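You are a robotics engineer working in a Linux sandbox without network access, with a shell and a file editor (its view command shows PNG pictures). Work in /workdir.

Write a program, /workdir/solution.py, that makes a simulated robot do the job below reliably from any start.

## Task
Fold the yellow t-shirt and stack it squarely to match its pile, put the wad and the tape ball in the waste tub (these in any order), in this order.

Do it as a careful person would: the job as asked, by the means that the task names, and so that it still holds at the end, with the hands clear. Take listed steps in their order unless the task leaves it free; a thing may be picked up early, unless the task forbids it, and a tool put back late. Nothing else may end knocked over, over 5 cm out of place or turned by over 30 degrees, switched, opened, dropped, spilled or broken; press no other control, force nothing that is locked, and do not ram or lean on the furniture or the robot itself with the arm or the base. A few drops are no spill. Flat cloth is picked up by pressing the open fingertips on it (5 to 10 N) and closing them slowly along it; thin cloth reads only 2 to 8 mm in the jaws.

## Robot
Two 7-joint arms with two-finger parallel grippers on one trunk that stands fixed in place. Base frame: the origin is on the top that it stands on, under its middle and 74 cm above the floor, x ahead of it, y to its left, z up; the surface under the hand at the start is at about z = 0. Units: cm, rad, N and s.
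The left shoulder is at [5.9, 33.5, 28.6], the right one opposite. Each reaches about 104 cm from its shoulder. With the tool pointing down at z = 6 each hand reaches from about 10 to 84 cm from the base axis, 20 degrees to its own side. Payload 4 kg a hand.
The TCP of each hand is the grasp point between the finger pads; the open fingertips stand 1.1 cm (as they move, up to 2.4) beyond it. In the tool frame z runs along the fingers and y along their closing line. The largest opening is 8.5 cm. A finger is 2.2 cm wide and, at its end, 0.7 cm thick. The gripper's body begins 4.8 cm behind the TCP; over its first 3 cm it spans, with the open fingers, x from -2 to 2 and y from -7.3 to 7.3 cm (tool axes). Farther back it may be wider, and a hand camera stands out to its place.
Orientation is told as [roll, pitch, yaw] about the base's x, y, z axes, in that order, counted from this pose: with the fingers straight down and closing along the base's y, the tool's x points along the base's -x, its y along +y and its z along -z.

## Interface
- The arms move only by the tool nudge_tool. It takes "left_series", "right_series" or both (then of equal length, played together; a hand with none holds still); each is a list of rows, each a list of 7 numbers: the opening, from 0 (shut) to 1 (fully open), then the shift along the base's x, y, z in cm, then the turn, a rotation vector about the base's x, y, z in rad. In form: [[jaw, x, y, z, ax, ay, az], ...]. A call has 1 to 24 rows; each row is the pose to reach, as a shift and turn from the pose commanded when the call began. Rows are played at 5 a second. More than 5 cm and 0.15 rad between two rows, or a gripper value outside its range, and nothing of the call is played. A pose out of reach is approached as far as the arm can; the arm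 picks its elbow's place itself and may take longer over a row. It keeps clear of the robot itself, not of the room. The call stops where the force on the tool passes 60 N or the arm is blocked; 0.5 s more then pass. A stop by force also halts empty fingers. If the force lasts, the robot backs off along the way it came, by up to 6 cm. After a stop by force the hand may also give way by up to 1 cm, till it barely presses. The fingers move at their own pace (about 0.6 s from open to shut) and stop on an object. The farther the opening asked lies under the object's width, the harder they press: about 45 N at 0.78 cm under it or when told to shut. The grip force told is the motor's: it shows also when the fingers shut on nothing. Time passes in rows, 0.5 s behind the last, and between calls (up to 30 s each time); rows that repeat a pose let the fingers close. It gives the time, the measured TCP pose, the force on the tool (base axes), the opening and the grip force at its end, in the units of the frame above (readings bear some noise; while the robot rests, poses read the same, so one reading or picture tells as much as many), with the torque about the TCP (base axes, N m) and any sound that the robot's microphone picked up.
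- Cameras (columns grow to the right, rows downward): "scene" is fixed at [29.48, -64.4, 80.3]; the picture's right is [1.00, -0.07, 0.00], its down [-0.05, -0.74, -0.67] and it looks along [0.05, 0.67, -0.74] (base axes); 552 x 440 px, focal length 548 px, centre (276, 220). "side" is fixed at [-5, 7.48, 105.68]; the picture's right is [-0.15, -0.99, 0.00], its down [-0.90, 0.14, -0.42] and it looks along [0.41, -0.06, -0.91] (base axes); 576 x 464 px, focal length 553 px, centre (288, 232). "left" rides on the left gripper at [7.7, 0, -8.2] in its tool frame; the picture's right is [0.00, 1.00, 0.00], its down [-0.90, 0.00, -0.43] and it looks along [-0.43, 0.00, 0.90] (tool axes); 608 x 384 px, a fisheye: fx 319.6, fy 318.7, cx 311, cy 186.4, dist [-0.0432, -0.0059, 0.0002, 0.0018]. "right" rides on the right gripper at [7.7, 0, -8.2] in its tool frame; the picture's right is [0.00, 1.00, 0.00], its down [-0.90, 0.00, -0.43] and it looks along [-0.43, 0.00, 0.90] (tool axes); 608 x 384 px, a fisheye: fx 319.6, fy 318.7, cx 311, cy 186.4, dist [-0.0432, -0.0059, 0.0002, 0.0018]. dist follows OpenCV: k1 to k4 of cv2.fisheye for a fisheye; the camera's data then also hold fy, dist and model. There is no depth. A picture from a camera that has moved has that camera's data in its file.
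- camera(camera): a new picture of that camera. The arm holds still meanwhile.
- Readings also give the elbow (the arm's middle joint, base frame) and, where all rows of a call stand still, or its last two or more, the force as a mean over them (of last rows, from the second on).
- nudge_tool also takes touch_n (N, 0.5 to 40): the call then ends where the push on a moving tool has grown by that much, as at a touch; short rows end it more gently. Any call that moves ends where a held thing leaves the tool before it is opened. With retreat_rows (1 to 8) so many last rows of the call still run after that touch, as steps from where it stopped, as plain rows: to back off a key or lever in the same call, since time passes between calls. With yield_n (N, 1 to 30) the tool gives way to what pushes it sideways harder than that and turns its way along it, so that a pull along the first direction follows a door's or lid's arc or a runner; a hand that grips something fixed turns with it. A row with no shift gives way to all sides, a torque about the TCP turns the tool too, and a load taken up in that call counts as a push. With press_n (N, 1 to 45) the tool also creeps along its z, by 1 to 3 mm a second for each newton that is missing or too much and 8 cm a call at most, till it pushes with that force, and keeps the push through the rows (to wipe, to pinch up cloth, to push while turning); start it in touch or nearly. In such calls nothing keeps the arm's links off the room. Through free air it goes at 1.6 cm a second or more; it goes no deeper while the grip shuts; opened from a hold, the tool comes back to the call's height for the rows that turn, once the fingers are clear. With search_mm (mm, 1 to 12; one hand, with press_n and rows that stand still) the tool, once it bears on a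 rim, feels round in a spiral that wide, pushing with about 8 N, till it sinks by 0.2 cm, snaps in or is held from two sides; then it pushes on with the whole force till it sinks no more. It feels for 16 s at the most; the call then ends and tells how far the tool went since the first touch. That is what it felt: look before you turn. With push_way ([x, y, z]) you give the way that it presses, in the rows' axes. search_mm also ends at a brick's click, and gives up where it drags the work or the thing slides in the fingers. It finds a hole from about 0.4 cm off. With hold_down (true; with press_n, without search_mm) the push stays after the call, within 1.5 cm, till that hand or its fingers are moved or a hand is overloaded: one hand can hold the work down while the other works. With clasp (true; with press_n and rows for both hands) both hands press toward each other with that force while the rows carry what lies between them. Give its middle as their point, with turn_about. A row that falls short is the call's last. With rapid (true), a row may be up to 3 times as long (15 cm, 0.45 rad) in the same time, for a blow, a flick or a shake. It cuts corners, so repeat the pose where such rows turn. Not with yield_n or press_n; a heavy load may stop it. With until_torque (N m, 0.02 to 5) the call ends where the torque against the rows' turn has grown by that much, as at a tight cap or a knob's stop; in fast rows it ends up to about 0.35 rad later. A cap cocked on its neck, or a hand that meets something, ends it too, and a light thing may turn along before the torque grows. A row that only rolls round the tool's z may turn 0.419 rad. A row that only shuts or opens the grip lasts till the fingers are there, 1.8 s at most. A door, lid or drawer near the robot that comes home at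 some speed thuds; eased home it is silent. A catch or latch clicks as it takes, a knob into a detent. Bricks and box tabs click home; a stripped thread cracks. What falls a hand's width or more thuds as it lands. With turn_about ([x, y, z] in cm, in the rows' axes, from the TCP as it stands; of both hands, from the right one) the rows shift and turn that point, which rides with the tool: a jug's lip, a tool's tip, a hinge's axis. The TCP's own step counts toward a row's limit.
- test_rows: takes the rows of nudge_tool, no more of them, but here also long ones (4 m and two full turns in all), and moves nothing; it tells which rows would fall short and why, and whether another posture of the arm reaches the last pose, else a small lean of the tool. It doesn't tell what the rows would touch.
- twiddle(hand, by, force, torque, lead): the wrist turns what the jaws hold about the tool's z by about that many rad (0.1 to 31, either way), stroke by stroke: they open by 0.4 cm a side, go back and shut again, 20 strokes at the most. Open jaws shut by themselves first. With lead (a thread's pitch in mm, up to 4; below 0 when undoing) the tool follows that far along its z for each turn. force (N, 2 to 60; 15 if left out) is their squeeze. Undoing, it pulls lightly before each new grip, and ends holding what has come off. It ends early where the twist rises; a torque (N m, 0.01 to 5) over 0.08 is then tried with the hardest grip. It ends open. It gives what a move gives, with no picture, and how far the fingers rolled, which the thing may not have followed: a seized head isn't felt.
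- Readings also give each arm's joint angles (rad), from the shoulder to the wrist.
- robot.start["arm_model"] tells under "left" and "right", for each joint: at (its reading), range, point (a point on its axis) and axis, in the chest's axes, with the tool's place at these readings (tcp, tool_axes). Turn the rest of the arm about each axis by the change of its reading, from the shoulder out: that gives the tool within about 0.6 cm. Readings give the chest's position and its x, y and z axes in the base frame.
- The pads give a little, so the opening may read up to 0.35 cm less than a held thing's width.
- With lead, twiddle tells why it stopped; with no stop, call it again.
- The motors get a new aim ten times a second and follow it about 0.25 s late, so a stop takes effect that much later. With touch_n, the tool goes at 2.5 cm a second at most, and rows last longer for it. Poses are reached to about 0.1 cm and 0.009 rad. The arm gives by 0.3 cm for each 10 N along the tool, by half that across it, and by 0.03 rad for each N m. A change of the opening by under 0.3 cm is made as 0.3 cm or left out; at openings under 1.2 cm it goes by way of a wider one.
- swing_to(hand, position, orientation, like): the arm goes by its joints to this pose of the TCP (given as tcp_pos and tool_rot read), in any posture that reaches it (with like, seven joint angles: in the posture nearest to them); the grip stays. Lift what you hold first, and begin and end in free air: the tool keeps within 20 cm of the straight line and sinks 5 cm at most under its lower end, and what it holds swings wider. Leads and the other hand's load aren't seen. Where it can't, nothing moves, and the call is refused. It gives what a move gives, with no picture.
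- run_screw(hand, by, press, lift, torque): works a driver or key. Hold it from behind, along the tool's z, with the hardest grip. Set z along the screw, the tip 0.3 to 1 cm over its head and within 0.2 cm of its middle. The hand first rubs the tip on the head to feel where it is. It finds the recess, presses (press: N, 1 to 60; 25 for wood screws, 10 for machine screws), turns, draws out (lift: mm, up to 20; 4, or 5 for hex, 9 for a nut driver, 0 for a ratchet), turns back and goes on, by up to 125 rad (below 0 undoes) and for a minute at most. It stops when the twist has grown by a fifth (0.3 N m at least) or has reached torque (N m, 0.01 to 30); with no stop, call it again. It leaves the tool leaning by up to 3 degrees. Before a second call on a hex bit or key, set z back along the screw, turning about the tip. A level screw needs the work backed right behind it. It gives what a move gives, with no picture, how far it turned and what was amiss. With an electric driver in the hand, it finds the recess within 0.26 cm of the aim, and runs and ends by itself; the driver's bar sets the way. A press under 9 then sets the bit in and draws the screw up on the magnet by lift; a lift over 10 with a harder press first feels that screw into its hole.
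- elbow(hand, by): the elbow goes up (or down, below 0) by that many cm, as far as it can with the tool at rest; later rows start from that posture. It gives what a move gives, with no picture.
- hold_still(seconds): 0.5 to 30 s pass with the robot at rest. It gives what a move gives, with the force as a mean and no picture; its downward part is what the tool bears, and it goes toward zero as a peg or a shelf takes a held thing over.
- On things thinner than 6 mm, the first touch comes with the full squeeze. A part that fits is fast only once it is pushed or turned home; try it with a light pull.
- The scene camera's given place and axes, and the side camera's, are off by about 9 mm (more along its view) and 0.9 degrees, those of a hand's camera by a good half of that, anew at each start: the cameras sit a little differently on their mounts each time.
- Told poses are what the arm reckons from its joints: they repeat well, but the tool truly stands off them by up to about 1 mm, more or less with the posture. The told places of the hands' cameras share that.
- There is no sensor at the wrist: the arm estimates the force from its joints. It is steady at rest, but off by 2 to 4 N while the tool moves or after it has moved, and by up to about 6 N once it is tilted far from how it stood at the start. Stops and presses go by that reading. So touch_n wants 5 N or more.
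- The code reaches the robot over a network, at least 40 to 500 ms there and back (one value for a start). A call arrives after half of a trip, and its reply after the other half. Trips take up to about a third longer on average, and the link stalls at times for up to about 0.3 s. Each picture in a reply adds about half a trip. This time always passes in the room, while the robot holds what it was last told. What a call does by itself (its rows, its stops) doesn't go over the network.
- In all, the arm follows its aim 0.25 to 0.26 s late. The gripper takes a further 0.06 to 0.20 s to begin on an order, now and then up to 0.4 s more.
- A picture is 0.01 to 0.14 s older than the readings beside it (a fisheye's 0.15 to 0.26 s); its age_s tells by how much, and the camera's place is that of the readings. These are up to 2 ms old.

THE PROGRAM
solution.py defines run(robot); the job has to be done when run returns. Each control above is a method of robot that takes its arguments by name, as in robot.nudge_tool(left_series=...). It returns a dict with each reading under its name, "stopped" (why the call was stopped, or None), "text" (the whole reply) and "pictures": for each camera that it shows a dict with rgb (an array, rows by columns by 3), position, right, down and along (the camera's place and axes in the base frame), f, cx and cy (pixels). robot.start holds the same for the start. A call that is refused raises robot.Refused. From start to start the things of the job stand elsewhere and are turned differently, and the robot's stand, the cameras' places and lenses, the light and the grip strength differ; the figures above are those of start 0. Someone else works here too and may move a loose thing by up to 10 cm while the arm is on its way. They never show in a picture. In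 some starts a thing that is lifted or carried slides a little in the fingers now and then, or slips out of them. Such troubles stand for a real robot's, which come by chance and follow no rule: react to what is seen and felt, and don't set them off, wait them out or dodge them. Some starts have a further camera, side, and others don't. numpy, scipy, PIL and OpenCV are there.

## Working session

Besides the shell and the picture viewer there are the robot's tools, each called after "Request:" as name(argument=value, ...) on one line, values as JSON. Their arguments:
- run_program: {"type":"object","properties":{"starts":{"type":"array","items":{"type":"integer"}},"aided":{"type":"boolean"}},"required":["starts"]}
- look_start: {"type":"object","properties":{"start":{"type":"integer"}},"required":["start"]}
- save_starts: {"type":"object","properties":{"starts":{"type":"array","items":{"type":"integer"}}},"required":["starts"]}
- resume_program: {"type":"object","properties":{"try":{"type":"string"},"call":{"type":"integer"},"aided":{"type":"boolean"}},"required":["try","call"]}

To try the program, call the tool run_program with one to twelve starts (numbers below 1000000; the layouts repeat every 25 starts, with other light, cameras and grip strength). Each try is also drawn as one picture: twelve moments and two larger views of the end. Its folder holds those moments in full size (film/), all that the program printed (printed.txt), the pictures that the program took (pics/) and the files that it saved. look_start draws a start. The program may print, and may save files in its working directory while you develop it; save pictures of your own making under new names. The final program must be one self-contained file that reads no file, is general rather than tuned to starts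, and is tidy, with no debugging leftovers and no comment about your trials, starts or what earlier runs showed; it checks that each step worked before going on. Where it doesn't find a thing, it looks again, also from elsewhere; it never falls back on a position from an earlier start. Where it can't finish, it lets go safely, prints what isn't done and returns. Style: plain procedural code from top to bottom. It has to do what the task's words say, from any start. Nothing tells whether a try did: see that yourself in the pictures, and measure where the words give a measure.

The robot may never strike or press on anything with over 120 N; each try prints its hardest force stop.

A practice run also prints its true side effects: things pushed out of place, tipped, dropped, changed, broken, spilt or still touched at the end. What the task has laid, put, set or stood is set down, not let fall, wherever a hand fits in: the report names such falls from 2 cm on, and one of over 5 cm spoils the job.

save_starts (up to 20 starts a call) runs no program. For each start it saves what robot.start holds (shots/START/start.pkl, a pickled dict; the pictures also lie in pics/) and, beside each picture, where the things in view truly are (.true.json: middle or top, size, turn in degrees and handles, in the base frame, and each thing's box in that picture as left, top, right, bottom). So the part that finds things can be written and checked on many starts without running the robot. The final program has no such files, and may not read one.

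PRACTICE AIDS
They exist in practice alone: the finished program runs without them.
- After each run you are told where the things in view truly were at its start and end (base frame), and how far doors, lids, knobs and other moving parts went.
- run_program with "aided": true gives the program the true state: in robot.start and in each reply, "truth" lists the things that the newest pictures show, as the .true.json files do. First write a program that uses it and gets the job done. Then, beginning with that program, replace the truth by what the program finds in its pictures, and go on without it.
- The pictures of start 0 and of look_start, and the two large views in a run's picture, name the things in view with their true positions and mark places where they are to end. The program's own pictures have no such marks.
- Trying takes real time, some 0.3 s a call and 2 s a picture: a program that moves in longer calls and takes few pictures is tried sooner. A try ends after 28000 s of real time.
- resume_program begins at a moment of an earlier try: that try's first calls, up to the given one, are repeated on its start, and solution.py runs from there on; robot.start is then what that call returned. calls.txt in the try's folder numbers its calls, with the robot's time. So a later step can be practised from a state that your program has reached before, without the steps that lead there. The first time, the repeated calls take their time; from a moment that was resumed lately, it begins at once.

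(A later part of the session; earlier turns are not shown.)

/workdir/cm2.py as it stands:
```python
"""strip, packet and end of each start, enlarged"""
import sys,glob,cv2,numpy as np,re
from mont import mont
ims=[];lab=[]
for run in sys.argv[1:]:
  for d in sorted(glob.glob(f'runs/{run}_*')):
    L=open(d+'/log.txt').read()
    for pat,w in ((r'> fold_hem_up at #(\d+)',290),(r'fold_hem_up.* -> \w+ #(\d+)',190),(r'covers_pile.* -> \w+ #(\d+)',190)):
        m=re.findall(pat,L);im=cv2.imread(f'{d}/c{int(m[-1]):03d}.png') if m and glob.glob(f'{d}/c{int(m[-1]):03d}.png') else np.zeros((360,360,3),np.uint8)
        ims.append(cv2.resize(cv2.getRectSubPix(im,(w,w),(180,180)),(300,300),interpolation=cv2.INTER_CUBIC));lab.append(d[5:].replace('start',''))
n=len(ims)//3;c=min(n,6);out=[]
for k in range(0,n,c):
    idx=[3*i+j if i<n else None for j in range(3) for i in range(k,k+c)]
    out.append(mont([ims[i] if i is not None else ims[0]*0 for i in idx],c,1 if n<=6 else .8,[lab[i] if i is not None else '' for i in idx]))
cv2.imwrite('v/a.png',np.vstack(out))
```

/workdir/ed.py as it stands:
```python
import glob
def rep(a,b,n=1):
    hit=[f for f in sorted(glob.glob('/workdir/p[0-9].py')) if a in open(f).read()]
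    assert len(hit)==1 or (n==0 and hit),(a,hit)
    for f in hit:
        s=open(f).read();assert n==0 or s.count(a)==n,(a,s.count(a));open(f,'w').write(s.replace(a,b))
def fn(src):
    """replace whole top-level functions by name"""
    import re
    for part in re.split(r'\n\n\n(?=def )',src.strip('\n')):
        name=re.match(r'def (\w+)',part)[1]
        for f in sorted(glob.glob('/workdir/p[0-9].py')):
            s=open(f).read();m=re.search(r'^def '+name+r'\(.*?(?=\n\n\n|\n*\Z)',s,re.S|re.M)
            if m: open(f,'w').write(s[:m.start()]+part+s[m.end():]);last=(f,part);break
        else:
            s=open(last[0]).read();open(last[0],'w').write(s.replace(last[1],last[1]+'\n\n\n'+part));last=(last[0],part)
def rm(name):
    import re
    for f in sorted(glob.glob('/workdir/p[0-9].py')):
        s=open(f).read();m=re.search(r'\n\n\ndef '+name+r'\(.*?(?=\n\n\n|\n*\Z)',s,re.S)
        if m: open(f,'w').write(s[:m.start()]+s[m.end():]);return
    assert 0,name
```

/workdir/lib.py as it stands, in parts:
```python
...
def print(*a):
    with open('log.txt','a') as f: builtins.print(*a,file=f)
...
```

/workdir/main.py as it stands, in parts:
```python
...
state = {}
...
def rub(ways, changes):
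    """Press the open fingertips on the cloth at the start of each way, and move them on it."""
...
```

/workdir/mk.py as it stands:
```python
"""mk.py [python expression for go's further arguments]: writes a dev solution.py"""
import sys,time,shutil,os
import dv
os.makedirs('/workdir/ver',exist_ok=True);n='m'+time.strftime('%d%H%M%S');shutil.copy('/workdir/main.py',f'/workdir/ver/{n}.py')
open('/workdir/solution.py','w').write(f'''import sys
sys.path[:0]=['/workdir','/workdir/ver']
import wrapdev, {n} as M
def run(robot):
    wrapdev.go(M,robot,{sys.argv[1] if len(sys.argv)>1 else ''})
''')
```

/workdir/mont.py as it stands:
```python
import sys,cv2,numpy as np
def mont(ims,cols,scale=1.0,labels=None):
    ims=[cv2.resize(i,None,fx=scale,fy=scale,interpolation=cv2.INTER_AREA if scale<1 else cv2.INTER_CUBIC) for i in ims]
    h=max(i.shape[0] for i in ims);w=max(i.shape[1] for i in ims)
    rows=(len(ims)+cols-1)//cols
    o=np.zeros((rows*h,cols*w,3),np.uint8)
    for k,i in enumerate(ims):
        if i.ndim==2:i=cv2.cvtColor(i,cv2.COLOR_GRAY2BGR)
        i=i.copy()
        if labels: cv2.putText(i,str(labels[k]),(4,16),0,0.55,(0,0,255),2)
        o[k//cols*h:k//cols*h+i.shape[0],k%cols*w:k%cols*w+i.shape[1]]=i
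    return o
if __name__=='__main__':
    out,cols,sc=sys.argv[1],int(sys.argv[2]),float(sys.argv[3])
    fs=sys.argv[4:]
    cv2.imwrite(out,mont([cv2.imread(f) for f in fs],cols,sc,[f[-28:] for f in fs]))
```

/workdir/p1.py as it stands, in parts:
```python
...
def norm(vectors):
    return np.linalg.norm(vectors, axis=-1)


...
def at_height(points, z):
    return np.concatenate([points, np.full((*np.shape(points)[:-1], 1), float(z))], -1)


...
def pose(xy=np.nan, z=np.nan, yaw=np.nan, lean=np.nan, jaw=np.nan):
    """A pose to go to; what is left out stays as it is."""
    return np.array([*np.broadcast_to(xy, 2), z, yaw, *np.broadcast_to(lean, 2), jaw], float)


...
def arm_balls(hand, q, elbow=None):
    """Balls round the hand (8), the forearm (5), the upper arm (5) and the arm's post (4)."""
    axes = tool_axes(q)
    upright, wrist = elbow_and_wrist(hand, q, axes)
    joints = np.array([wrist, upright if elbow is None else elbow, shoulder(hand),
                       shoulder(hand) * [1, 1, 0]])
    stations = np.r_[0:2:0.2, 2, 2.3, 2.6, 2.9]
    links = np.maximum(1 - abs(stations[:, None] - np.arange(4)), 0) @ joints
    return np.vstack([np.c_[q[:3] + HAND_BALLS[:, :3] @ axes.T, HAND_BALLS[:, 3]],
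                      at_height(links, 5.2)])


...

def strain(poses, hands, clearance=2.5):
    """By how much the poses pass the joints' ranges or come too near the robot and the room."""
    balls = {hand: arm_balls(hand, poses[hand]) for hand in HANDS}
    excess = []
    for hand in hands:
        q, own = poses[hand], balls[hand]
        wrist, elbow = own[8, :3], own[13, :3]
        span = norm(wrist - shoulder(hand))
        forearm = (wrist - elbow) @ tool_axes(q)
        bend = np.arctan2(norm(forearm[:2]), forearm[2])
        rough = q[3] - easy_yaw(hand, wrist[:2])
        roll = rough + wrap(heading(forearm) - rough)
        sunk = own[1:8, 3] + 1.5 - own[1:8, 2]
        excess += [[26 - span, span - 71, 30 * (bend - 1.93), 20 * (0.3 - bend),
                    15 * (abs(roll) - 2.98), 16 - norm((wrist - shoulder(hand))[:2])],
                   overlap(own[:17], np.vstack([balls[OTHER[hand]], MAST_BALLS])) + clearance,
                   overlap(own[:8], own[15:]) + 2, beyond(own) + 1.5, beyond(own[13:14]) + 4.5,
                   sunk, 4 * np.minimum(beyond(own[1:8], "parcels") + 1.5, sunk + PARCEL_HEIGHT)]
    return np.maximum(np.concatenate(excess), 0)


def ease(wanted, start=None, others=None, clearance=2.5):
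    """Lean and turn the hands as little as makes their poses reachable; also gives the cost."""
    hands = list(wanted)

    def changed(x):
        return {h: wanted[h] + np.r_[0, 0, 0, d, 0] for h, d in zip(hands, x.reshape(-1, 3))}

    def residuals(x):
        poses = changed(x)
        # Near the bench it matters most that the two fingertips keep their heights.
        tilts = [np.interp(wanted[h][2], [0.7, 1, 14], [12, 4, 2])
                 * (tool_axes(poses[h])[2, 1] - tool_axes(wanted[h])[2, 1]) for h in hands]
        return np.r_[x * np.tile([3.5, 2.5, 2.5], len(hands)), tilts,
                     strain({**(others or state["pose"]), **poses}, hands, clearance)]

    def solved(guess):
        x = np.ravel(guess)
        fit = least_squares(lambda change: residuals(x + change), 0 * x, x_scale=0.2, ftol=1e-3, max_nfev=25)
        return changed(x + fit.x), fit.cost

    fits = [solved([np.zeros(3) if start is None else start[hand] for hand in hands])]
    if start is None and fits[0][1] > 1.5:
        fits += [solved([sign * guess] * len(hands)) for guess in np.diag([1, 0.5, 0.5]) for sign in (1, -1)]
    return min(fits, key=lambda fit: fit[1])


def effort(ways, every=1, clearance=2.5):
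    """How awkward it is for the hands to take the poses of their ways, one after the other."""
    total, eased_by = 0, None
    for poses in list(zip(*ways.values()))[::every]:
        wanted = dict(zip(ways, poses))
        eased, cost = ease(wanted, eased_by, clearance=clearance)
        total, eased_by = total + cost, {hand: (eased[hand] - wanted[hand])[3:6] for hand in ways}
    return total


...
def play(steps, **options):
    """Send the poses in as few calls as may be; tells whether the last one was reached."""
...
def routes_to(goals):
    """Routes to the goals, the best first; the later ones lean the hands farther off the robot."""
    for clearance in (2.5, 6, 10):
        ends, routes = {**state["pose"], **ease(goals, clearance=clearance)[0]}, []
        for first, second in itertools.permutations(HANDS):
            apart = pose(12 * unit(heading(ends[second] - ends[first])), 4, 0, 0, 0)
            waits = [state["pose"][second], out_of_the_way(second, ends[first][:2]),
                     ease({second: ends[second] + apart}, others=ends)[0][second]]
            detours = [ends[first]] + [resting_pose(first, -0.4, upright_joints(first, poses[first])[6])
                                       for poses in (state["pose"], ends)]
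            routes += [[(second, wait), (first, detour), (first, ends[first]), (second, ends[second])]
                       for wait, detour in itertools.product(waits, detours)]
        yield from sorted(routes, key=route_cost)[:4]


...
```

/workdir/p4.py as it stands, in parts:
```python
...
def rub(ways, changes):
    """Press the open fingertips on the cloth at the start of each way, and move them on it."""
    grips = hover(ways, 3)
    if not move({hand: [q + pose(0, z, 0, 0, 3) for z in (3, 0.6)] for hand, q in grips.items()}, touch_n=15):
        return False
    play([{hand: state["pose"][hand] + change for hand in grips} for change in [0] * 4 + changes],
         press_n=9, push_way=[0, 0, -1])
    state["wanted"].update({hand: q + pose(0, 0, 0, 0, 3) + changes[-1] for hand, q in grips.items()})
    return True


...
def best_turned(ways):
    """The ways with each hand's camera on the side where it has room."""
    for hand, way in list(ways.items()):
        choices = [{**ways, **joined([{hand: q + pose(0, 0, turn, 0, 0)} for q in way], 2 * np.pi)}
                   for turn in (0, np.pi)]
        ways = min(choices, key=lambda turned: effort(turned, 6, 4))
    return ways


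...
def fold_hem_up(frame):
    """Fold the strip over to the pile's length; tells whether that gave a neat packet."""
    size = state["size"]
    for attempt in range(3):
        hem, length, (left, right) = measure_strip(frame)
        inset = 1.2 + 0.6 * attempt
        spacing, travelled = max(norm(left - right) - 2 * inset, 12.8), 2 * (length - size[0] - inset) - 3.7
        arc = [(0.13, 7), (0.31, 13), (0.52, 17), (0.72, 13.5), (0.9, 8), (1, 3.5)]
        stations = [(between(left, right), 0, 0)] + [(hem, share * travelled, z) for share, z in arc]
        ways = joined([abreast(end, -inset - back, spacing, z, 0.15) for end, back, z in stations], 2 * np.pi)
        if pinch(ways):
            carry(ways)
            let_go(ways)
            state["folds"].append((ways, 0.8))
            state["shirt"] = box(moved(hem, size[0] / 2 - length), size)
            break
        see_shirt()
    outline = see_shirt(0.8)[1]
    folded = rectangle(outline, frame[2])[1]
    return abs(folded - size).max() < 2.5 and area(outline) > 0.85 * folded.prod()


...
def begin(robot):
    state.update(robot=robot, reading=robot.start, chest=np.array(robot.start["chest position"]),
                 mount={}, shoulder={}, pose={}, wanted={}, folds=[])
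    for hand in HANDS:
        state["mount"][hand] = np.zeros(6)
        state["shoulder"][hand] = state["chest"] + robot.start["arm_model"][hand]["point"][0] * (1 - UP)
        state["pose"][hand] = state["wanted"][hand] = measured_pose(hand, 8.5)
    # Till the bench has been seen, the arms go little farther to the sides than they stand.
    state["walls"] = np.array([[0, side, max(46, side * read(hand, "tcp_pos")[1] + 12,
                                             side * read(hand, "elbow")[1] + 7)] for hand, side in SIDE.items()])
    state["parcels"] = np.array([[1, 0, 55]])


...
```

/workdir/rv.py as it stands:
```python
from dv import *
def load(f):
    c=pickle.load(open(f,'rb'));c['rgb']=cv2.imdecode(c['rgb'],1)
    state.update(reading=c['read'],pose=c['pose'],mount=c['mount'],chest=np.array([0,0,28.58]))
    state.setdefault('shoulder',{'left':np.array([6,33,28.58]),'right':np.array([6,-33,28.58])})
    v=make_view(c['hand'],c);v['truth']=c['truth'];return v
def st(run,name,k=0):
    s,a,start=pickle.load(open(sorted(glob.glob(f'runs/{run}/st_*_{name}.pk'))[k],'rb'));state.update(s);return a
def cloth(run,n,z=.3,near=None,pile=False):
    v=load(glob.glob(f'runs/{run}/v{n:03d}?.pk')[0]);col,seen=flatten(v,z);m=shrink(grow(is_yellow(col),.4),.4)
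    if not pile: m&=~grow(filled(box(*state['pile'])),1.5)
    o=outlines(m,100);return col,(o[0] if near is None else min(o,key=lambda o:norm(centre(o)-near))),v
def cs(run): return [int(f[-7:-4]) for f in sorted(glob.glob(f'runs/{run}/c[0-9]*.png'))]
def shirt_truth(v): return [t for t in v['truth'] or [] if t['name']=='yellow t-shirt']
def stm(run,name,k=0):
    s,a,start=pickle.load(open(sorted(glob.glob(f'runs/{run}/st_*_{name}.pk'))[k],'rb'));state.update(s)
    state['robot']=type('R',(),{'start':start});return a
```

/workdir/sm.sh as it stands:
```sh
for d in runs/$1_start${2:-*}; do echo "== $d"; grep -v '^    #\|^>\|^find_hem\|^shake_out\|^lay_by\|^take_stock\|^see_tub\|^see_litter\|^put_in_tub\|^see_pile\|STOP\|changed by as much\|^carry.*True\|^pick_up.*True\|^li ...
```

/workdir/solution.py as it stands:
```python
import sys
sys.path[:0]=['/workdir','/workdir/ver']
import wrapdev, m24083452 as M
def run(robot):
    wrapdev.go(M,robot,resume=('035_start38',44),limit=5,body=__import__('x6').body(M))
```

```bash
cd /workdir; bash sm.sh 036; rm v/a.png; python mont.py v/a.png 4 0.8 runs/036_start38/e*.png runs/036_start38/c[0-9]*.png
```

```text
== runs/036_start38
pinch True #55 [0.77, 0.48];ValueError: operands could not be broadcast together with shapes (9,) (8,) ;;END wall 128;[ WARN:0@0.019] global loadsave.cpp:275 findDecoder imread_('runs/036_start38/c[0-9]*.png'): can't open/read file: check file path/integrity
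Traceback (most recent call last):
  File "/workdir/mont.py", line 16, in <module>
    cv2.imwrite(out,mont([cv2.imread(f) for f in fs],cols,sc,[f[-28:] for f in fs]))
                    ~~~~^^^^^^^^^^^^^^^^^^^^^^^^^^^^^^^^^^^^^^^^^^^^^^^^^^^^^^^^^^^
  File "/workdir/mont.py", line 3, in mont
    ims=[cv2.resize(i,None,fx=scale,fy=scale,interpolation=cv2.INTER_AREA if scale<1 else cv2.INTER_CUBIC) for i in ims]
         ~~~~~~~~~~^^^^^^^^^^^^^^^^^^^^^^^^^^^^^^^^^^^^^^^^^^^^^^^^^^^^^^^^^^^^^^^^^^^^^^^^^^^^^^^^^^^^^^^
cv2.error: OpenCV(4.12.0) /io/opencv/modules/imgproc/src/resize.cpp:4208: error: (-215:Assertion failed) !ssize.empty() in function 'resize'
```

View /workdir/v/a.png

```text
The path /workdir/v/a.png does not exist. Please provide a valid path.
```

```bash
cd /workdir && python - <<'E'
from ed import *
fn('''
def make_room(ways, shift):
    """Slide the edge inward where a hand does not fit over it; that way then draws it out again."""
    starts = {hand: way[:1] for hand, way in ways.items()}
    for hand in ways:
        inward = {hand: starts[hand] + pose(shift, 0, 0, 0, 0)}
        if effort({**starts, **inward}) < effort(starts) - 0.8:
            rub(inward, [pose(share * shift, 0, 0, 0, 0) for share in np.linspace(0, 1, 8)])
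            starts.update(inward)
    return {hand: np.vstack([starts[hand], way[0] + pose(0, 1, 0, 0, 0), way[1:]]) for hand, way in ways.items()}
''')
E
python mk.py "resume=('035_start38',44),limit=5,body=__import__('x6').body(M)"
```

```text
(no output)
```

Request:
resume_program(try="035_start38", call=44, aided=true)

```text
start 38: the program ran to its end; ended at 659 s after 110 calls; force stops 0; side effects: none; picture: runs/037_start38/film.png
truly, at the start (base frame, cm): yellow t-shirt middle [9.3, -12.2, 3.2], its own corners (two of the hem, then the upper outer ends) [[3.4, -6.9, 0.1], [9.1, -11.5, 0.1], [5.7, -22.7, 0.1], [11.0, -2.9, 0.1]], the middle of its top edge [13.5, -19.8, 0.5], 21% lying open; wad middle [42.3, 15.0, 1.8], turned -69.0 degrees; waste tub top [57.1, 38.7, 0.4], turned -135.0 degrees; tape ball middle [48.6, 0.7, 1.7], turned 28.0 degrees; folded yellow t-shirt middle [31.0, 33.1, 3.1], turned -138.0 degrees; folded yellow t-shirt middle [30.9, 33.2, 1.0], turned -141.0 degrees; returned parcel middle [38.6, -28.7, 3.8], turned -134.0 degrees; returned parcel middle [58.4, -8.9, 3.0], turned -136.0 degrees; waste tub middle [57.1, 38.7, 3.0], turned -135.0 degrees
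truly, at the end (base frame, cm): yellow t-shirt middle [30.7, 33.5, 5.4], its own corners (two of the hem, then the upper outer ends) [[43.6, 34.2, 4.3], [28.6, 22.4, 5.5], [26.9, 29.6, 5.6], [34.2, 34.9, 5.1]], the middle of its top edge [38.6, 24.3, 4.0], 32% lying open; wad middle [42.3, 15.0, 1.8], turned -69.0 degrees; waste tub top [57.1, 38.7, 0.4], turned -135.0 degrees; tape ball middle [48.6, 0.7, 1.7], turned 28.0 degrees; returned parcel middle [38.6, -28.7, 3.8], turned -134.0 degrees; returned parcel middle [58.4, -8.9, 3.0], turned -136.0 degrees; folded yellow t-shirt middle [31.0, 33.1, 3.1], turned -138.0 degrees; folded yellow t-shirt middle [30.9, 33.2, 1.0], turned -141.0 degrees; returned parcel middle [19.5, -47.8, 2.8], turned -133.0 degrees
          ^^^^^^^^^^^^^^^^^^^^^^^^^^^
KeyError: 'dev abort'
```

```bash
cd /workdir; bash sm.sh 037; rm -f v/a.png; python mont.py v/a.png 4 0.8 runs/037_start38/e*.png runs/037_start38/c[0-9]*.png
```

```text
== runs/037_start38
pinch True #55 [0.77, 0.44];fold_side True #62;pinch True #68 [0.59, 0.36];fold_side True #76; ! refused swing_to it found no way there; nothing moved; ! refused swing_to it found no way there; nothing moved; ! refused swing_to it found no way there; nothing moved; ! refused swing_to it found no way there; nothing moved; ! left hand OOR: row 3 (row 3: the arm would meet the other arm; short by 1.2 cm and 0.07 rad);pinch False #88 [2.99, 2.99]; ! refused swing_to it found no way there; nothing moved; ! refused swing_to it found no way there; nothing moved; ! refused swing_to it found no way there; nothing moved; ! refused swing_to it found no way there; nothing moved; ! left hand OOR: row 3 (row 3: the arm would meet the other arm; short by 0.6 cm and 0.035 rad);pinch False #106 [2.99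, 2.96];pinch True #117 [0.48, 0.44];fold_hem_up True #124;scoop<5> -> True #137 [0.83, 0.8];turn_onto_pile True #142;covers_pile False #146;KeyError: 'dev abort';;END wall 785;
```

View /workdir/v/a.png

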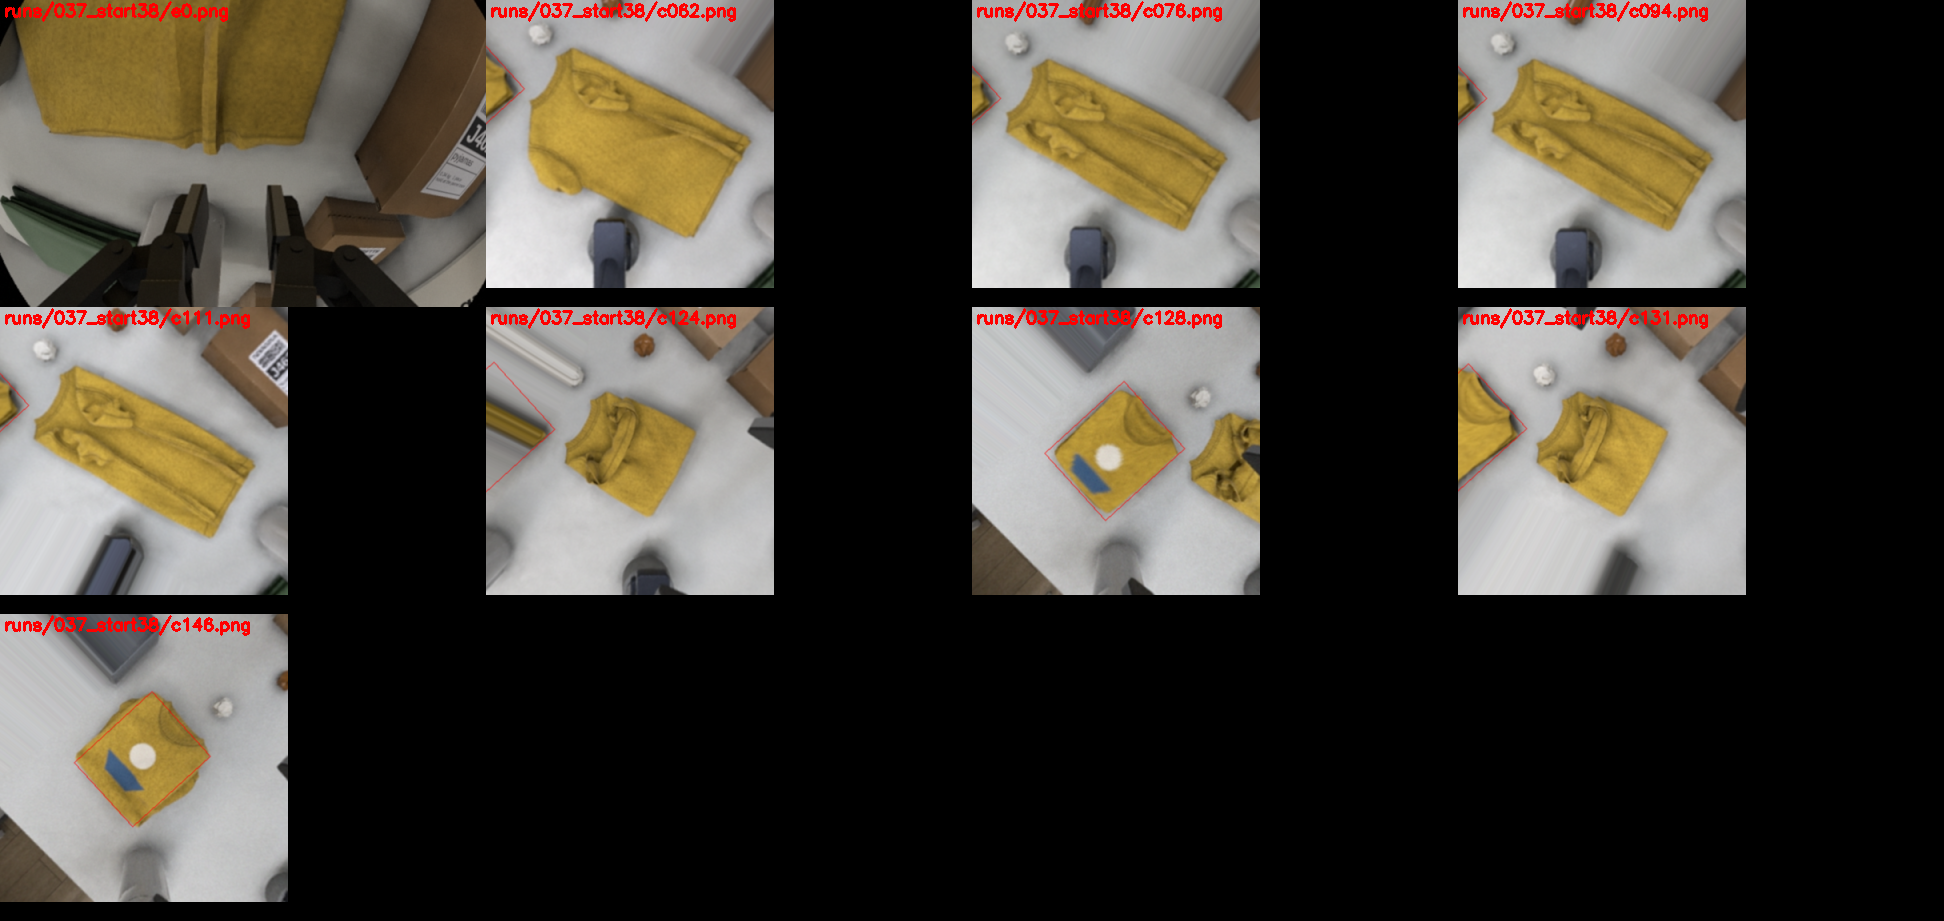

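```bash
cd /workdir && awk '/^> fold_hem_up/{f=1} f{print} /^pinch/{f=0}' runs/037_start38/log.txt | cut -c1-200; cat > t30.py <<'E'
from rv import *
names=['span<','span>','bend>','bend<','roll','axis']+[f'oth{i}' for i in range(17)]+[f'own{i}' for i in range(8)]+[f'wall{i}' for i in range(22)]+['elbwall']+[f'sunk{i}' for i in range(1,8)]+[f'parc{i}' for i in range(1,8)]
class X(Exception):pass
def p(w):
    e,c=ease({h:x[0] for h,x in w.items()});B={h:arm_balls(h,e[h]) for h in e}
    D=cdist(B['left'][:,:3],B['right'][:,:3])-B['left'][:,3:]-B['right'][:,3]
    ij=np.dstack(np.unravel_index(np.argsort(D,axis=None)[:4],D.shape))[0]
    print(run,f'{c:.1f}',[f'{i}-{j}:{D[i,j]:.1f}' for i,j in ij],*[f'{e[h][:2].round()} {(e[h]-w[h][0])[3:6]}' for h in e]);raise X
M.pinch=p
for run in '037_start38 027_start37 034_start37 034_start43 035_start38 026_start37 026_start38 026_start43 034_start14 034_start15'.split():
    a=stm(run,'fold_hem_up')
    try:M.fold_hem_up(*a)
    except X:pass
E
python t30.py
```

```text
> fold_hem_up at #76
    #77 swing 0 t=396 | [ 41.  -18.2  20.4] F[1. 1. 1.] w8.52 e[ 17. -29.  69.] j7 -1.9
    #78 swing 0 t=403 | [  5.  -17.7  16.2] F[2. 0. 2.] w8.52 e[  3. -25.  70.] j7 0.3
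   ! refused swing_to it found no way there; nothing moved
    #79 swing 0 t=410 | [ 41.  -18.2  20.5] F[1. 2. 0.] w8.52 e[ 17. -29.  69.] j7 -1.9
    #80 swing 0 t=418 | [  4.9 -17.8  16.2] F[2. 0. 1.] w8.52 e[  3. -26.  70.] j7 0.3
   ! refused swing_to it found no way there; nothing moved
    #81 swing 0 t=423 | [ 41.  -18.2  20.4] F[1. 2. 2.] w8.52 e[ 17. -29.  69.] j7 0.3
    #82 swing 0 t=428 | [  4.9 -17.7  16.2] F[ 2. -0.  2.] w8.52 e[  3. -26.  70.] j7 0.3
   ! refused swing_to it found no way there; nothing moved
    #83 swing 0 t=433 | [ 41.  -18.2  20.4] F[-0.  2.  2.] w8.52 e[ 17. -29.  69.] j7 0.3
    #84 swing 0 t=438 | [  5.  -17.7  16.1] F[2. 1. 2.] w8.52 e[  3. -25.  70.] j7 0.3
   ! refused swing_to it found no way there; nothing moved
    #85 swing 0 t=442 | [ 18.9 -25.8  16.3] F[ 3.  1. -1.] w2.99 e[17.  5. 58.] j7 -0.7
    #86 nudge 1 t=443 | [ 19.  -25.7  16.3] F[ 3.  1. -1.] w2.99 e[17.  5. 58.] j7 -0.7 | [  5.  -17.7  16.1] F[2. 1. 2.] w2.99 e[  3. -25.  70.] j7 0.3
    #87 nudge 6 t=446 | [ 18.4 -25.9  12.1] F[ 2.  0. -2.] w2.99 e[11.  3. 58.] j7 -0.8 | [  5.  -17.7  10.8] F[ 1. -0.  2.] w2.99 e[  0. -20.  68.] j7 0.2
   ! left hand out of reach, approached as far as the arm can: row 3 (row 3: the arm would meet the other arm; short by 1.2 cm and 0.07 rad)
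    #88 nudge 4 t=447 | [ 18.4 -25.8  22.2] F[-2. -2. -1.] w2.99 e[11.  6. 61.] j7 -0.8 | [  4.9 -17.7  20.9] F[ 2. -1.  1.] w2.99 e[  5. -30.  71.] j7 0.4
pinch({left,right}) -> False #88 wall=405 [2.99, 2.99]
037_start38 0.5 ['8-17:2.5', '1-20:3.1', '7-18:3.3', '6-19:3.4'] [ 18. -26.] [ 0.02  0.22 -0.14] [  6. -18.] [-0.01  0.26 -0.17]
027_start37 0.4 ['1-20:3.4', '1-21:4.0', '6-19:4.9', '7-18:5.1'] [ 17. -24.] [ 0.01  0.07 -0.05] [  7. -17.] [ 0.09  0.26 -0.11]
034_start37 0.3 ['1-20:5.2', '1-21:5.7', '6-19:6.1', '7-18:6.2'] [ 19. -24.] [ 0.02  0.13 -0.06] [  6. -17.] [-0.04  0.24 -0.15]
034_start43 0.3 ['1-20:9.3', '1-21:9.7', '4-4:9.8', '5-20:11.1'] [ 21. -20.] [0. 0. 0.] [  7. -16.] [-0.02  0.28 -0.11]
035_start38 0.6 ['8-17:5.0', '8-18:6.0', '7-18:6.1', '1-20:6.4'] [ 21. -24.] [ 0.03  0.25 -0.12] [  7. -17.] [-0.02  0.29 -0.15]
026_start37 0.3 ['1-20:2.6', '1-21:3.3', '6-19:3.8', '7-18:4.0'] [ 17. -25.] [ 0.01  0.1  -0.07] [  6. -18.] [ 0.03  0.25 -0.14]
026_start38 0.3 ['1-20:3.9', '1-21:4.5', '6-19:5.2', '5-20:5.5'] [ 18. -24.] [ 0.01  0.07 -0.04] [  6. -18.] [-0.02  0.27 -0.16]
026_start43 0.6 ['4-4:8.8', '1-20:9.6', '1-21:10.0', '4-5:10.5'] [ 21. -20.] [ 0.    0.01 -0.  ] [  9. -16.] [-0.04  0.32 -0.13]
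034_start14 0.6 ['4-4:9.5', '5-4:11.4', '4-5:11.8', '4-6:12.8'] [ 57. -23.] [ 0.2  -0.04 -0.24] [ 47. -35.] [0. 0. 0.]
034_start15 0.3 ['4-4:7.6', '5-4:9.9', '4-5:10.0', '4-6:11.0'] [44.  3.] [0.17 0.08 0.02] [ 55. -10.] [0. 0. 0.]
```

```bash
cd /workdir && python - <<'E'
from ed import *
rep('''                      at_height(links, 5.2)])''','''                      np.c_[links, np.interp(stations, [1.2, 1.8, 2, 2.6], [5.2, 7.7, 7.7, 5.2])]])''')
rep("def strain(poses, hands, clearance=2.5)","def strain(poses, hands, margin=0)")
rep("MAST_BALLS])) + clearance,","MAST_BALLS])) + state[\"clearance\"] + margin,")
rep("others=None, clearance=2.5)","others=None, margin=0)")
rep("hands, clearance)]","hands, margin)]")
rep("every=1, clearance=2.5)","every=1, margin=0)")
rep("eased_by, clearance=clearance)","eased_by, margin=margin)")
rep("for clearance in (2.5, 6, 10):","for margin in (0, 3.5, 7.5):")
rep("ease(goals, clearance=clearance)","ease(goals, margin=margin)")
rep("effort(turned, 6, 4)","effort(turned, 6, 1.5)")
rep("wanted={}, folds=[])","wanted={}, folds=[], clearance=2.5)")
rep('''touch_n=15):
        return False
    play(''','''touch_n=15):
        state["clearance"] = min(state["clearance"] + 1.5, 5.5)
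        return False
    play(''')
rep('''        inset = 1.2 + 0.6 * attempt
        spacing, travelled = max(norm(left - right) - 2 * inset, 12.8),''','''        inset = 1.2 + 0.3 * attempt
        spacing, travelled = max(norm(left - right) - 2.4, 12.8),''')
E
python t30.py; python mk.py "limit=5,body=__import__('x3').body(M)"
```

```text
Traceback (most recent call last):
  File "/workdir/t30.py", line 12, in <module>
    try:M.fold_hem_up(*a)
        ~~~~~~~~~~~~~^^^^
  File "/workdir/main.py", line 1153, in fold_hem_up
    if pinch(ways):
       ~~~~~^^^^^^
  File "/workdir/t30.py", line 5, in p
    e,c=ease({h:x[0] for h,x in w.items()});B={h:arm_balls(h,e[h]) for h in e}
        ~~~~^^^^^^^^^^^^^^^^^^^^^^^^^^^^^^^
  File "/workdir/main.py", line 261, in ease
    fits = [solved([np.zeros(3) if start is None else start[hand] for hand in hands])]
            ~~~~~~^^^^^^^^^^^^^^^^^^^^^^^^^^^^^^^^^^^^^^^^^^^^^^^^^^^^^^^^^^^^^^^^^^^
  File "/workdir/main.py", line 258, in solved
    fit = least_squares(lambda change: residuals(x + change), 0 * x, x_scale=0.2, ftol=1e-3, max_nfev=25)
  File "/workdir/main.py", line 258, in <lambda>
    fit = least_squares(lambda change: residuals(x + change), 0 * x, x_scale=0.2, ftol=1e-3, max_nfev=25)
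                                       ~~~~~~~~~^^^^^^^^^^^^
  File "/workdir/main.py", line 254, in residuals
    strain({**(others or state["pose"]), **poses}, hands, margin)]
    ~~~~~~^^^^^^^^^^^^^^^^^^^^^^^^^^^^^^^^^^^^^^^^^^^^^^^^^^^^^^^
  File "/workdir/main.py", line 235, in strain
    overlap(own[:17], np.vstack([balls[OTHER[hand]], MAST_BALLS])) + state["clearance"] + margin,
                                                                     ~~~~~^^^^^^^^^^^^^
KeyError: 'clearance'
```

Request:
run_program(starts=[38,62,68,21,22,24], aided=true)

```text
start 38: the program ran to its end; ended at 608 s after 128 calls; force stops 0; side effects: none; picture: runs/038_start38/film.png
truly, at the start (base frame, cm): yellow t-shirt middle [9.3, -12.2, 3.2], its own corners (two of the hem, then the upper outer ends) [[3.4, -6.9, 0.1], [9.1, -11.5, 0.1], [5.7, -22.7, 0.1], [11.0, -2.9, 0.1]], the middle of its top edge [13.5, -19.8, 0.5], 21% lying open; wad middle [42.3, 15.0, 1.8], turned -69.0 degrees; waste tub top [57.1, 38.7, 0.4], turned -135.0 degrees; tape ball middle [48.6, 0.7, 1.7], turned 28.0 degrees; folded yellow t-shirt middle [31.0, 33.1, 3.1], turned -138.0 degrees; folded yellow t-shirt middle [30.9, 33.2, 1.0], turned -141.0 degrees; returned parcel middle [38.6, -28.7, 3.8], turned -134.0 degrees; returned parcel middle [58.4, -8.9, 3.0], turned -136.0 degrees; waste tub middle [57.1, 38.7, 3.0], turned -135.0 degrees
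truly, at the end (base frame, cm): yellow t-shirt middle [30.9, 33.7, 5.4], its own corners (two of the hem, then the upper outer ends) [[41.6, 32.0, 4.6], [28.9, 23.9, 6.1], [27.9, 29.7, 5.3], [36.5, 33.5, 6.3]], the middle of its top edge [39.5, 25.0, 3.9], 31% lying open; wad middle [42.4, 15.0, 1.8], turned -69.0 degrees; waste tub top [57.1, 38.7, 0.4], turned -135.0 degrees; tape ball middle [48.6, 0.7, 1.7], turned 28.0 degrees; returned parcel middle [38.6, -28.7, 3.8], turned -134.0 degrees; returned parcel middle [58.4, -8.9, 3.0], turned -136.0 degrees; folded yellow t-shirt middle [31.0, 33.1, 3.1], turned -138.0 degrees; folded yellow t-shirt middle [30.9, 33.2, 1.0], turned -141.0 degrees; returned parcel middle [19.5, -47.8, 2.8], turned -133.0 degrees

start 62: the program ran to its end; ended at 543 s after 119 calls; force stops 0; side effects: none; picture: runs/038_start62/film.png
truly, at the start (base frame, cm): yellow t-shirt middle [9.7, -13.9, 3.2], its own corners (two of the hem, then the upper outer ends) [[4.0, -8.3, 0.1], [9.5, -13.1, 0.1], [5.7, -24.2, 0.1], [11.7, -4.6, 0.1]], the middle of its top edge [13.6, -21.6, 0.5], 21% lying open; wad middle [44.6, 10.9, 1.8], turned 140.0 degrees; waste tub top [57.1, 38.7, 0.4], turned -135.0 degrees; tape ball middle [56.5, 21.5, 1.7], turned 14.0 degrees; folded yellow t-shirt middle [33.3, 32.7, 3.1], turned -111.0 degrees; folded yellow t-shirt middle [33.2, 33.0, 1.0], turned -113.0 degrees; waste tub middle [57.1, 38.7, 3.0], turned -135.0 degrees; returned parcel middle [38.6, -28.7, 3.8], turned -134.0 degrees; returned parcel middle [58.4, -8.9, 3.0], turned -136.0 degrees
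truly, at the end (base frame, cm): yellow t-shirt middle [32.6, 33.0, 5.7], its own corners (two of the hem, then the upper outer ends) [[41.4, 36.3, 4.7], [36.1, 24.4, 5.0], [39.0, 27.7, 5.2], [36.8, 38.4, 6.5]], the middle of its top edge [44.8, 29.8, 4.1], 31% lying open; wad middle [44.6, 10.9, 1.8], turned 140.0 degrees; waste tub top [57.1, 38.7, 0.4], turned -135.0 degrees; tape ball middle [56.5, 21.5, 1.7], turned 14.0 degrees; returned parcel middle [38.6, -28.7, 3.8], turned -134.0 degrees; returned parcel middle [58.4, -8.9, 3.0], turned -136.0 degrees; folded yellow t-shirt middle [33.3, 32.7, 3.1], turned -111.0 degrees; folded yellow t-shirt middle [33.2, 33.0, 1.0], turned -113.0 degrees; returned parcel middle [19.5, -47.8, 2.8], turned -133.0 degrees; waste tub middle [57.1, 38.7, 3.0], turned -135.0 degrees

start 68: the program ran to its end; ended at 137 s after 29 calls; force stops 0; side effects: returned tee is still touched; picture: runs/038_start68/film.png
truly, at the start (base frame, cm): yellow t-shirt middle [9.1, -13.4, 3.2], its own corners (two of the hem, then the upper outer ends) [[3.3, -8.0, 0.1], [8.9, -12.7, 0.1], [5.2, -23.8, 0.1], [11.0, -4.2, 0.1]], the middle of its top edge [13.2, -21.1, 0.5], 20% lying open; wad middle [47.8, 20.5, 1.8], turned 116.0 degrees; waste tub top [57.1, 38.7, 0.4], turned -135.0 degrees; tape ball middle [58.5, 10.4, 1.7], turned -163.0 degrees; returned parcel middle [58.4, -8.9, 3.0], turned -136.0 degrees; folded yellow t-shirt middle [30.6, 34.5, 3.1], turned -118.0 degrees; returned parcel middle [38.6, -28.7, 3.8], turned -134.0 degrees; folded yellow t-shirt middle [31.0, 35.2, 1.0], turned -120.0 degrees; waste tub middle [57.1, 38.7, 3.0], turned -135.0 degrees
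truly, at the end (base frame, cm): yellow t-shirt middle [44.4, 8.5, 30.7], its own corners (two of the hem, then the upper outer ends) [[37.9, 19.8, 10.6], [52.4, -5.5, 12.8], [55.6, -10.4, 41.0], [32.4, 29.1, 39.2]], the middle of its top edge [45.3, 8.7, 30.9], 17% lying open; wad middle [47.8, 20.5, 1.8], turned 116.0 degrees; waste tub top [57.1, 38.7, 0.4], turned -135.0 degrees; tape ball middle [58.5, 10.4, 1.7], turned -163.0 degrees; returned parcel middle [58.4, -8.9, 3.0], turned -136.0 degrees; folded yellow t-shirt middle [30.6, 34.5, 3.1], turned -118.0 degrees; folded yellow t-shirt middle [31.0, 35.2, 1.0], turned -120.0 degrees

Refused: row 1 steps farther than a row can; nothing moved

start 21: the program ran to its end; ended at 386 s after 100 calls; force stops 0; side effects: none; picture: runs/038_start21/film.png
truly, at the start (base frame, cm): yellow t-shirt middle [45.1, -29.0, 3.2], its own corners (two of the hem, then the upper outer ends) [[37.2, -29.7, 0.1], [44.4, -28.6, 0.1], [50.3, -38.7, 0.1], [39.3, -21.5, 0.1]], the middle of its top edge [53.5, -30.9, 0.5], 20% lying open; wad middle [46.1, 10.0, 1.8], turned 180.0 degrees; waste tub top [38.0, 42.7, 0.4], turned -90.0 degrees; tape ball middle [56.4, 10.9, 1.7], turned 174.0 degrees; folded yellow t-shirt middle [26.8, 18.5, 3.1], turned -111.0 degrees; folded yellow t-shirt middle [26.6, 19.3, 1.0], turned -114.0 degrees; waste tub middle [38.0, 42.7, 3.0], turned -90.0 degrees; returned parcel middle [72.6, 10.0, 3.0], turned -91.0 degrees; returned parcel middle [72.6, 37.0, 5.0], turned -88.0 degrees; returned parcel middle [72.6, -18.0, 3.8], turned -89.0 degrees
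truly, at the end (base frame, cm): yellow t-shirt middle [26.0, 19.2, 5.6], its own corners (two of the hem, then the upper outer ends) [[36.3, 20.0, 4.7], [31.7, 11.9, 5.2], [24.9, 14.7, 6.1], [30.5, 24.0, 5.4]], the middle of its top edge [36.9, 15.5, 4.3], 29% lying open; wad middle [46.1, 10.0, 1.8], turned 180.0 degrees; waste tub top [38.0, 42.7, 0.4], turned -90.0 degrees; tape ball middle [56.4, 10.9, 1.7], turned 174.0 degrees; returned parcel middle [72.6, -45.0, 2.8], turned -88.0 degrees; returned parcel middle [72.6, -18.0, 3.8], turned -89.0 degrees; green shorts middle [30.1, -64.2, 4.0], its own corners (two of the hem, then the upper outer ends) [[35.8, -82.6, 3.3], [37.3, -80.8, 4.2], [45.4, -69.4, 3.3], [45.3, -70.5, 4.3]], the middle of its top edge [46.1, -51.5, 4.9], 33% lying open; folded yellow t-shirt middle [26.8, 18.5, 3.1], turned -111.0 degrees; folded green shorts middle [32.4, -66.9, 2.4], turned -89.0 degrees; folded green shorts middle [30.5, -67.2, 0.8], turned -91.0 degrees; folded yellow t-shirt middle [26.6, 19.3, 1.0], turned -114.0 degrees

start 22: the program ran to its end; ended at 418 s after 100 calls; force stops 0; side effects: none; picture: runs/038_start22/film.png
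truly, at the start (base frame, cm): yellow t-shirt middle [34.4, -18.8, 3.2], its own corners (two of the hem, then the upper outer ends) [[26.5, -19.2, 0.1], [33.7, -18.4, 0.1], [39.3, -28.7, 0.1], [28.9, -11.1, 0.1]], the middle of its top edge [42.8, -21.0, 0.5], 21% lying open; wad middle [56.3, 22.1, 1.8], turned 22.0 degrees; waste tub top [38.0, 52.7, 0.4], turned -90.0 degrees; tape ball middle [60.2, 34.3, 1.7], turned -128.0 degrees; folded yellow t-shirt middle [28.7, 33.0, 3.1], turned -83.0 degrees; folded yellow t-shirt middle [28.7, 33.8, 1.0], turned -85.0 degrees; waste tub middle [38.0, 52.7, 3.0], turned -90.0 degrees; returned parcel middle [72.6, -8.0, 3.8], turned -89.0 degrees; returned parcel middle [72.6, 47.0, 5.0], turned -88.0 degrees; returned parcel middle [72.6, 20.0, 3.0], turned -91.0 degrees
truly, at the end (base frame, cm): yellow t-shirt middle [27.6, 33.8, 5.4], its own corners (two of the hem, then the upper outer ends) [[35.1, 41.1, 4.8], [36.7, 28.4, 5.8], [33.6, 28.0, 6.0], [28.4, 41.0, 5.1]], the middle of its top edge [39.0, 36.9, 4.4], 30% lying open; wad middle [56.3, 22.1, 1.8], turned 22.0 degrees; waste tub top [38.0, 52.7, 0.4], turned -90.0 degrees; tape ball middle [60.2, 34.3, 1.7], turned -128.0 degrees; green shorts middle [30.0, -54.2, 4.0], its own corners (two of the hem, then the upper outer ends) [[35.7, -72.6, 3.3], [37.3, -70.8, 4.2], [45.3, -59.5, 3.3], [45.3, -60.5, 4.3]], the middle of its top edge [46.1, -41.5, 4.9], 33% lying open; folded green shorts middle [32.4, -56.9, 2.4], turned -89.0 degrees; folded green shorts middle [30.4, -57.2, 0.8], turned -91.0 degrees; returned parcel middle [72.6, -35.0, 2.8], turned -88.0 degrees; folded yellow t-shirt middle [28.7, 33.0, 3.1], turned -83.0 degrees; folded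 yellow t-shirt middle [28.7, 33.8, 1.0], turned -85.0 degrees; returned parcel middle [72.6, -8.0, 3.8], turned -89.0 degrees; returned parcel middle [72.6, -62.0, 5.5], turned -91.0 degrees

start 24: the program ran to its end; ended at 402 s after 100 calls; force stops 0; side effects: none; picture: runs/038_start24/film.png
truly, at the start (base frame, cm): yellow t-shirt middle [43.1, -29.3, 3.2], its own corners (two of the hem, then the upper outer ends) [[35.2, -29.6, 0.1], [42.4, -28.9, 0.1], [47.9, -39.3, 0.1], [37.8, -21.5, 0.1]], the middle of its top edge [51.4, -31.7, 0.5], 20% lying open; wad middle [48.5, 4.1, 1.8], turned 116.0 degrees; waste tub top [38.0, 42.7, 0.4], turned -90.0 degrees; tape ball middle [53.2, 26.6, 1.7], turned -16.0 degrees; folded yellow t-shirt middle [27.9, 20.5, 3.1], turned -113.0 degrees; folded yellow t-shirt middle [27.7, 21.4, 1.0], turned -116.0 degrees; waste tub middle [38.0, 42.7, 3.0], turned -90.0 degrees; returned parcel middle [72.6, 10.0, 3.0], turned -91.0 degrees; returned parcel middle [72.6, 37.0, 5.0], turned -88.0 degrees
truly, at the end (base frame, cm): yellow t-shirt middle [26.7, 21.3, 5.5], its own corners (two of the hem, then the upper outer ends) [[35.1, 23.3, 4.7], [29.7, 12.3, 4.5], [27.3, 17.7, 5.6], [34.0, 25.1, 5.2]], the middle of its top edge [38.7, 16.1, 4.2], 32% lying open; wad middle [48.5, 4.1, 1.8], turned 116.0 degrees; waste tub top [38.0, 42.7, 0.4], turned -90.0 degrees; tape ball middle [53.2, 26.6, 1.7], turned -16.0 degrees; returned parcel middle [72.6, -45.0, 2.8], turned -88.0 degrees; returned parcel middle [72.6, -18.0, 3.8], turned -89.0 degrees; folded yellow t-shirt middle [27.9, 20.5, 3.1], turned -113.0 degrees; green shorts middle [30.0, -64.2, 4.0], its own corners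 (two of the hem, then the upper outer ends) [[35.7, -82.6, 3.3], [37.3, -80.8, 4.2], [45.3, -69.5, 3.3], [45.3, -70.5, 4.3]], the middle of its top edge [46.1, -51.5, 4.9], 33% lying open; folded yellow t-shirt middle [27.7, 21.4, 1.0], turned -116.0 degrees; folded green shorts middle [32.4, -66.9, 2.4], turned -89.0 degrees; folded green shorts middle [30.4, -67.2, 0.8], turned -91.0 degrees
```

```bash
cd /workdir; sed -i 's/\^find_hem/^unfold.*#.\\ \\|^find_hem/' sm.sh; bash sm.sh 038; python t27.py 038 | sed 's/  */ /g; s/\[ /[/g; s/ \]/]/g; s/pile err.*| bef/bef/'; rm v/a.png; python cm2.py 038
```

```text
== runs/038_start21
best_place [ 13.48 -27.7 0.21] #12;pinch True #17 [0.24, 0.28];lies_flat False #27;best_place [14.48 -0.27 -0.78] #27;pinch True #32 [0.48, 0.32];lies_flat True #44;spread_shirt [13.77 -0.99 -0.76] #44;pinch True #49 [0.32, 0.52];fold_side True #56;pinch True #61 [0.24, 0.24];fold_side True #68;pinch True #73 [0.24, 0.64];fold_hem_up True #79;scoop<5> -> True #91 [0.8, 0.76];turn_onto_pile True #96;covers_pile True #100;END wall 1592;
== runs/038_start22
best_place [13.99 -2.08 -0.01] #12;pinch True #17 [0.35, 0.45];lies_flat False #27;best_place [12.5 2. -0.17] #27;pinch True #32 [0.35, 0.48];lies_flat True #45;spread_shirt [12.19 2.65 -0.18] #45;pinch True #50 [0.38, 0.51];fold_side True #57;pinch True #62 [0.48, 0.26];fold_side True #69;pinch True #74 [0.45, 0.67];fold_hem_up True #80;scoop<5> -> True #90 [0.77, 0.7];turn_onto_pile True #95;covers_pile True #100;END wall 1757;
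== runs/038_start24
best_place [ 12.98 -28.7 0.21] #12;pinch True #17 [0.67, 0.61];lies_flat False #27;best_place [15. 0. -0.7] #27;pinch True #32 [0.64, 0.29];lies_flat True #44;spread_shirt [14.36 -1.13 -0.67] #44;pinch True #49 [0.55, 0.61];fold_side True #56;pinch True #61 [0.61, 0.61];fold_side True #68;pinch True #73 [0.67, 0.67];fold_hem_up True #79;scoop<5> -> True #91 [0.75, 0.84];turn_onto_pile True #96;covers_pile True #100;END wall 1693;
== runs/038_start38
best_place [33. 22. -1.92] #11;pinch True #16 [0.44, 0.44];lies_flat False #28;best_place [35. 16. -2.09] #28;pinch True #34 [0.41, 0.36];lies_flat False #45;best_place [35. 16. -2.09] #45;pinch True #51 [0.65, 0.41];lies_flat True #62;spread_shirt [34.47 17.4 -2.08] #62;pinch True #71 [0.71, 0.44];fold_side True #78;pinch True #84 [0.48, 0.32];fold_side True #92;pinch True #98 [0.77, 0.65];fold_hem_up True #106;scoop<5> -> True #119 [0.77, 0.71];turn_onto_pile True #124;covers_pile True #128;END wall 2201;
== runs/038_start62
best_place [40.41 17.15 -2.17] #12;pinch True #17 [0.23, 0.17];lies_flat False #32;best_place [ 20.36 -24.94 1.45] #32;pinch True #37 [0.21, 0.23];lies_flat True #59;spread_shirt [ 20.27 -25.61 1.45] #59;pinch True #64 [0.48, 0.23];fold_side True #72;pinch True #77 [0.44, 0.23];fold_side True #84;pinch True #90 [0.23, 0.44];fold_hem_up True #98;scoop<5> -> True #110 [0.76, 0.67];turn_onto_pile True #115;covers_pile True #119;END wall 2041;
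== runs/038_start68
best_place [ 8. -12. 0.52] #11;pinch True #16 [0.19, 0.29]; ! refused swing_to it found no way there; nothing moved; ! refused swing_to it found no way there; nothing moved; ! refused nudge_tool row 1 steps farther than a row can; nothing moved;Refused: row 1 steps farther than a row can; nothing moved;;END wall 565;
38 21 before neck [-20.6 0.5] c [-9.9 -0.1] | after neck [19. 0.6] c [7.5 0.1] | true [-10.9 -8.5 10.6 -7.9 9.7 9.6 -10.7 8.5] [10.5 0.8] 7.4
38 22 before neck [-21.5 0.2] c [-10.4 -0.] | after neck [19.3 2.3] c [7.6 0.8] | true [-9.8 -8.8 11.1 -7.1 9.1 11.5 -11.5 9.4] [10.7 2.6] 7.6
38 24 before neck [-22.2 -0.6] c [-10.5 -0.1] | after neck [20.6 -0.1] c [7.5 0.1] | true [-11. -9.7 11.2 -8.5 10.8 9.1 -11. 9.2] [11.7 0.2] 7.5
38 38 before neck [-21.8 0.6] c [-10.2 0.1] | after neck [20.5 0.7] c [8.2 0.1] | true [-10.1 -9.4 10.8 -8.9 11.5 9. -10.3 9.5] [11.7 0.9] 7.3
38 62 before neck [-22.4 1.5] c [-10.7 0.3] | after neck [21. 1.2] c [8.4 0.] | true [-10.1 -9.7 11. -9.5 10.7 9.2 -10.6 9.2] [11.8 1.4] 8.0grep: warning: stray \ before white space
grep: warning: stray \ before white space
grep: warning: stray \ before white space
grep: warning: stray \ before white space
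grep: warning: stray \ before white space
grep: warning: stray \ before white space
```

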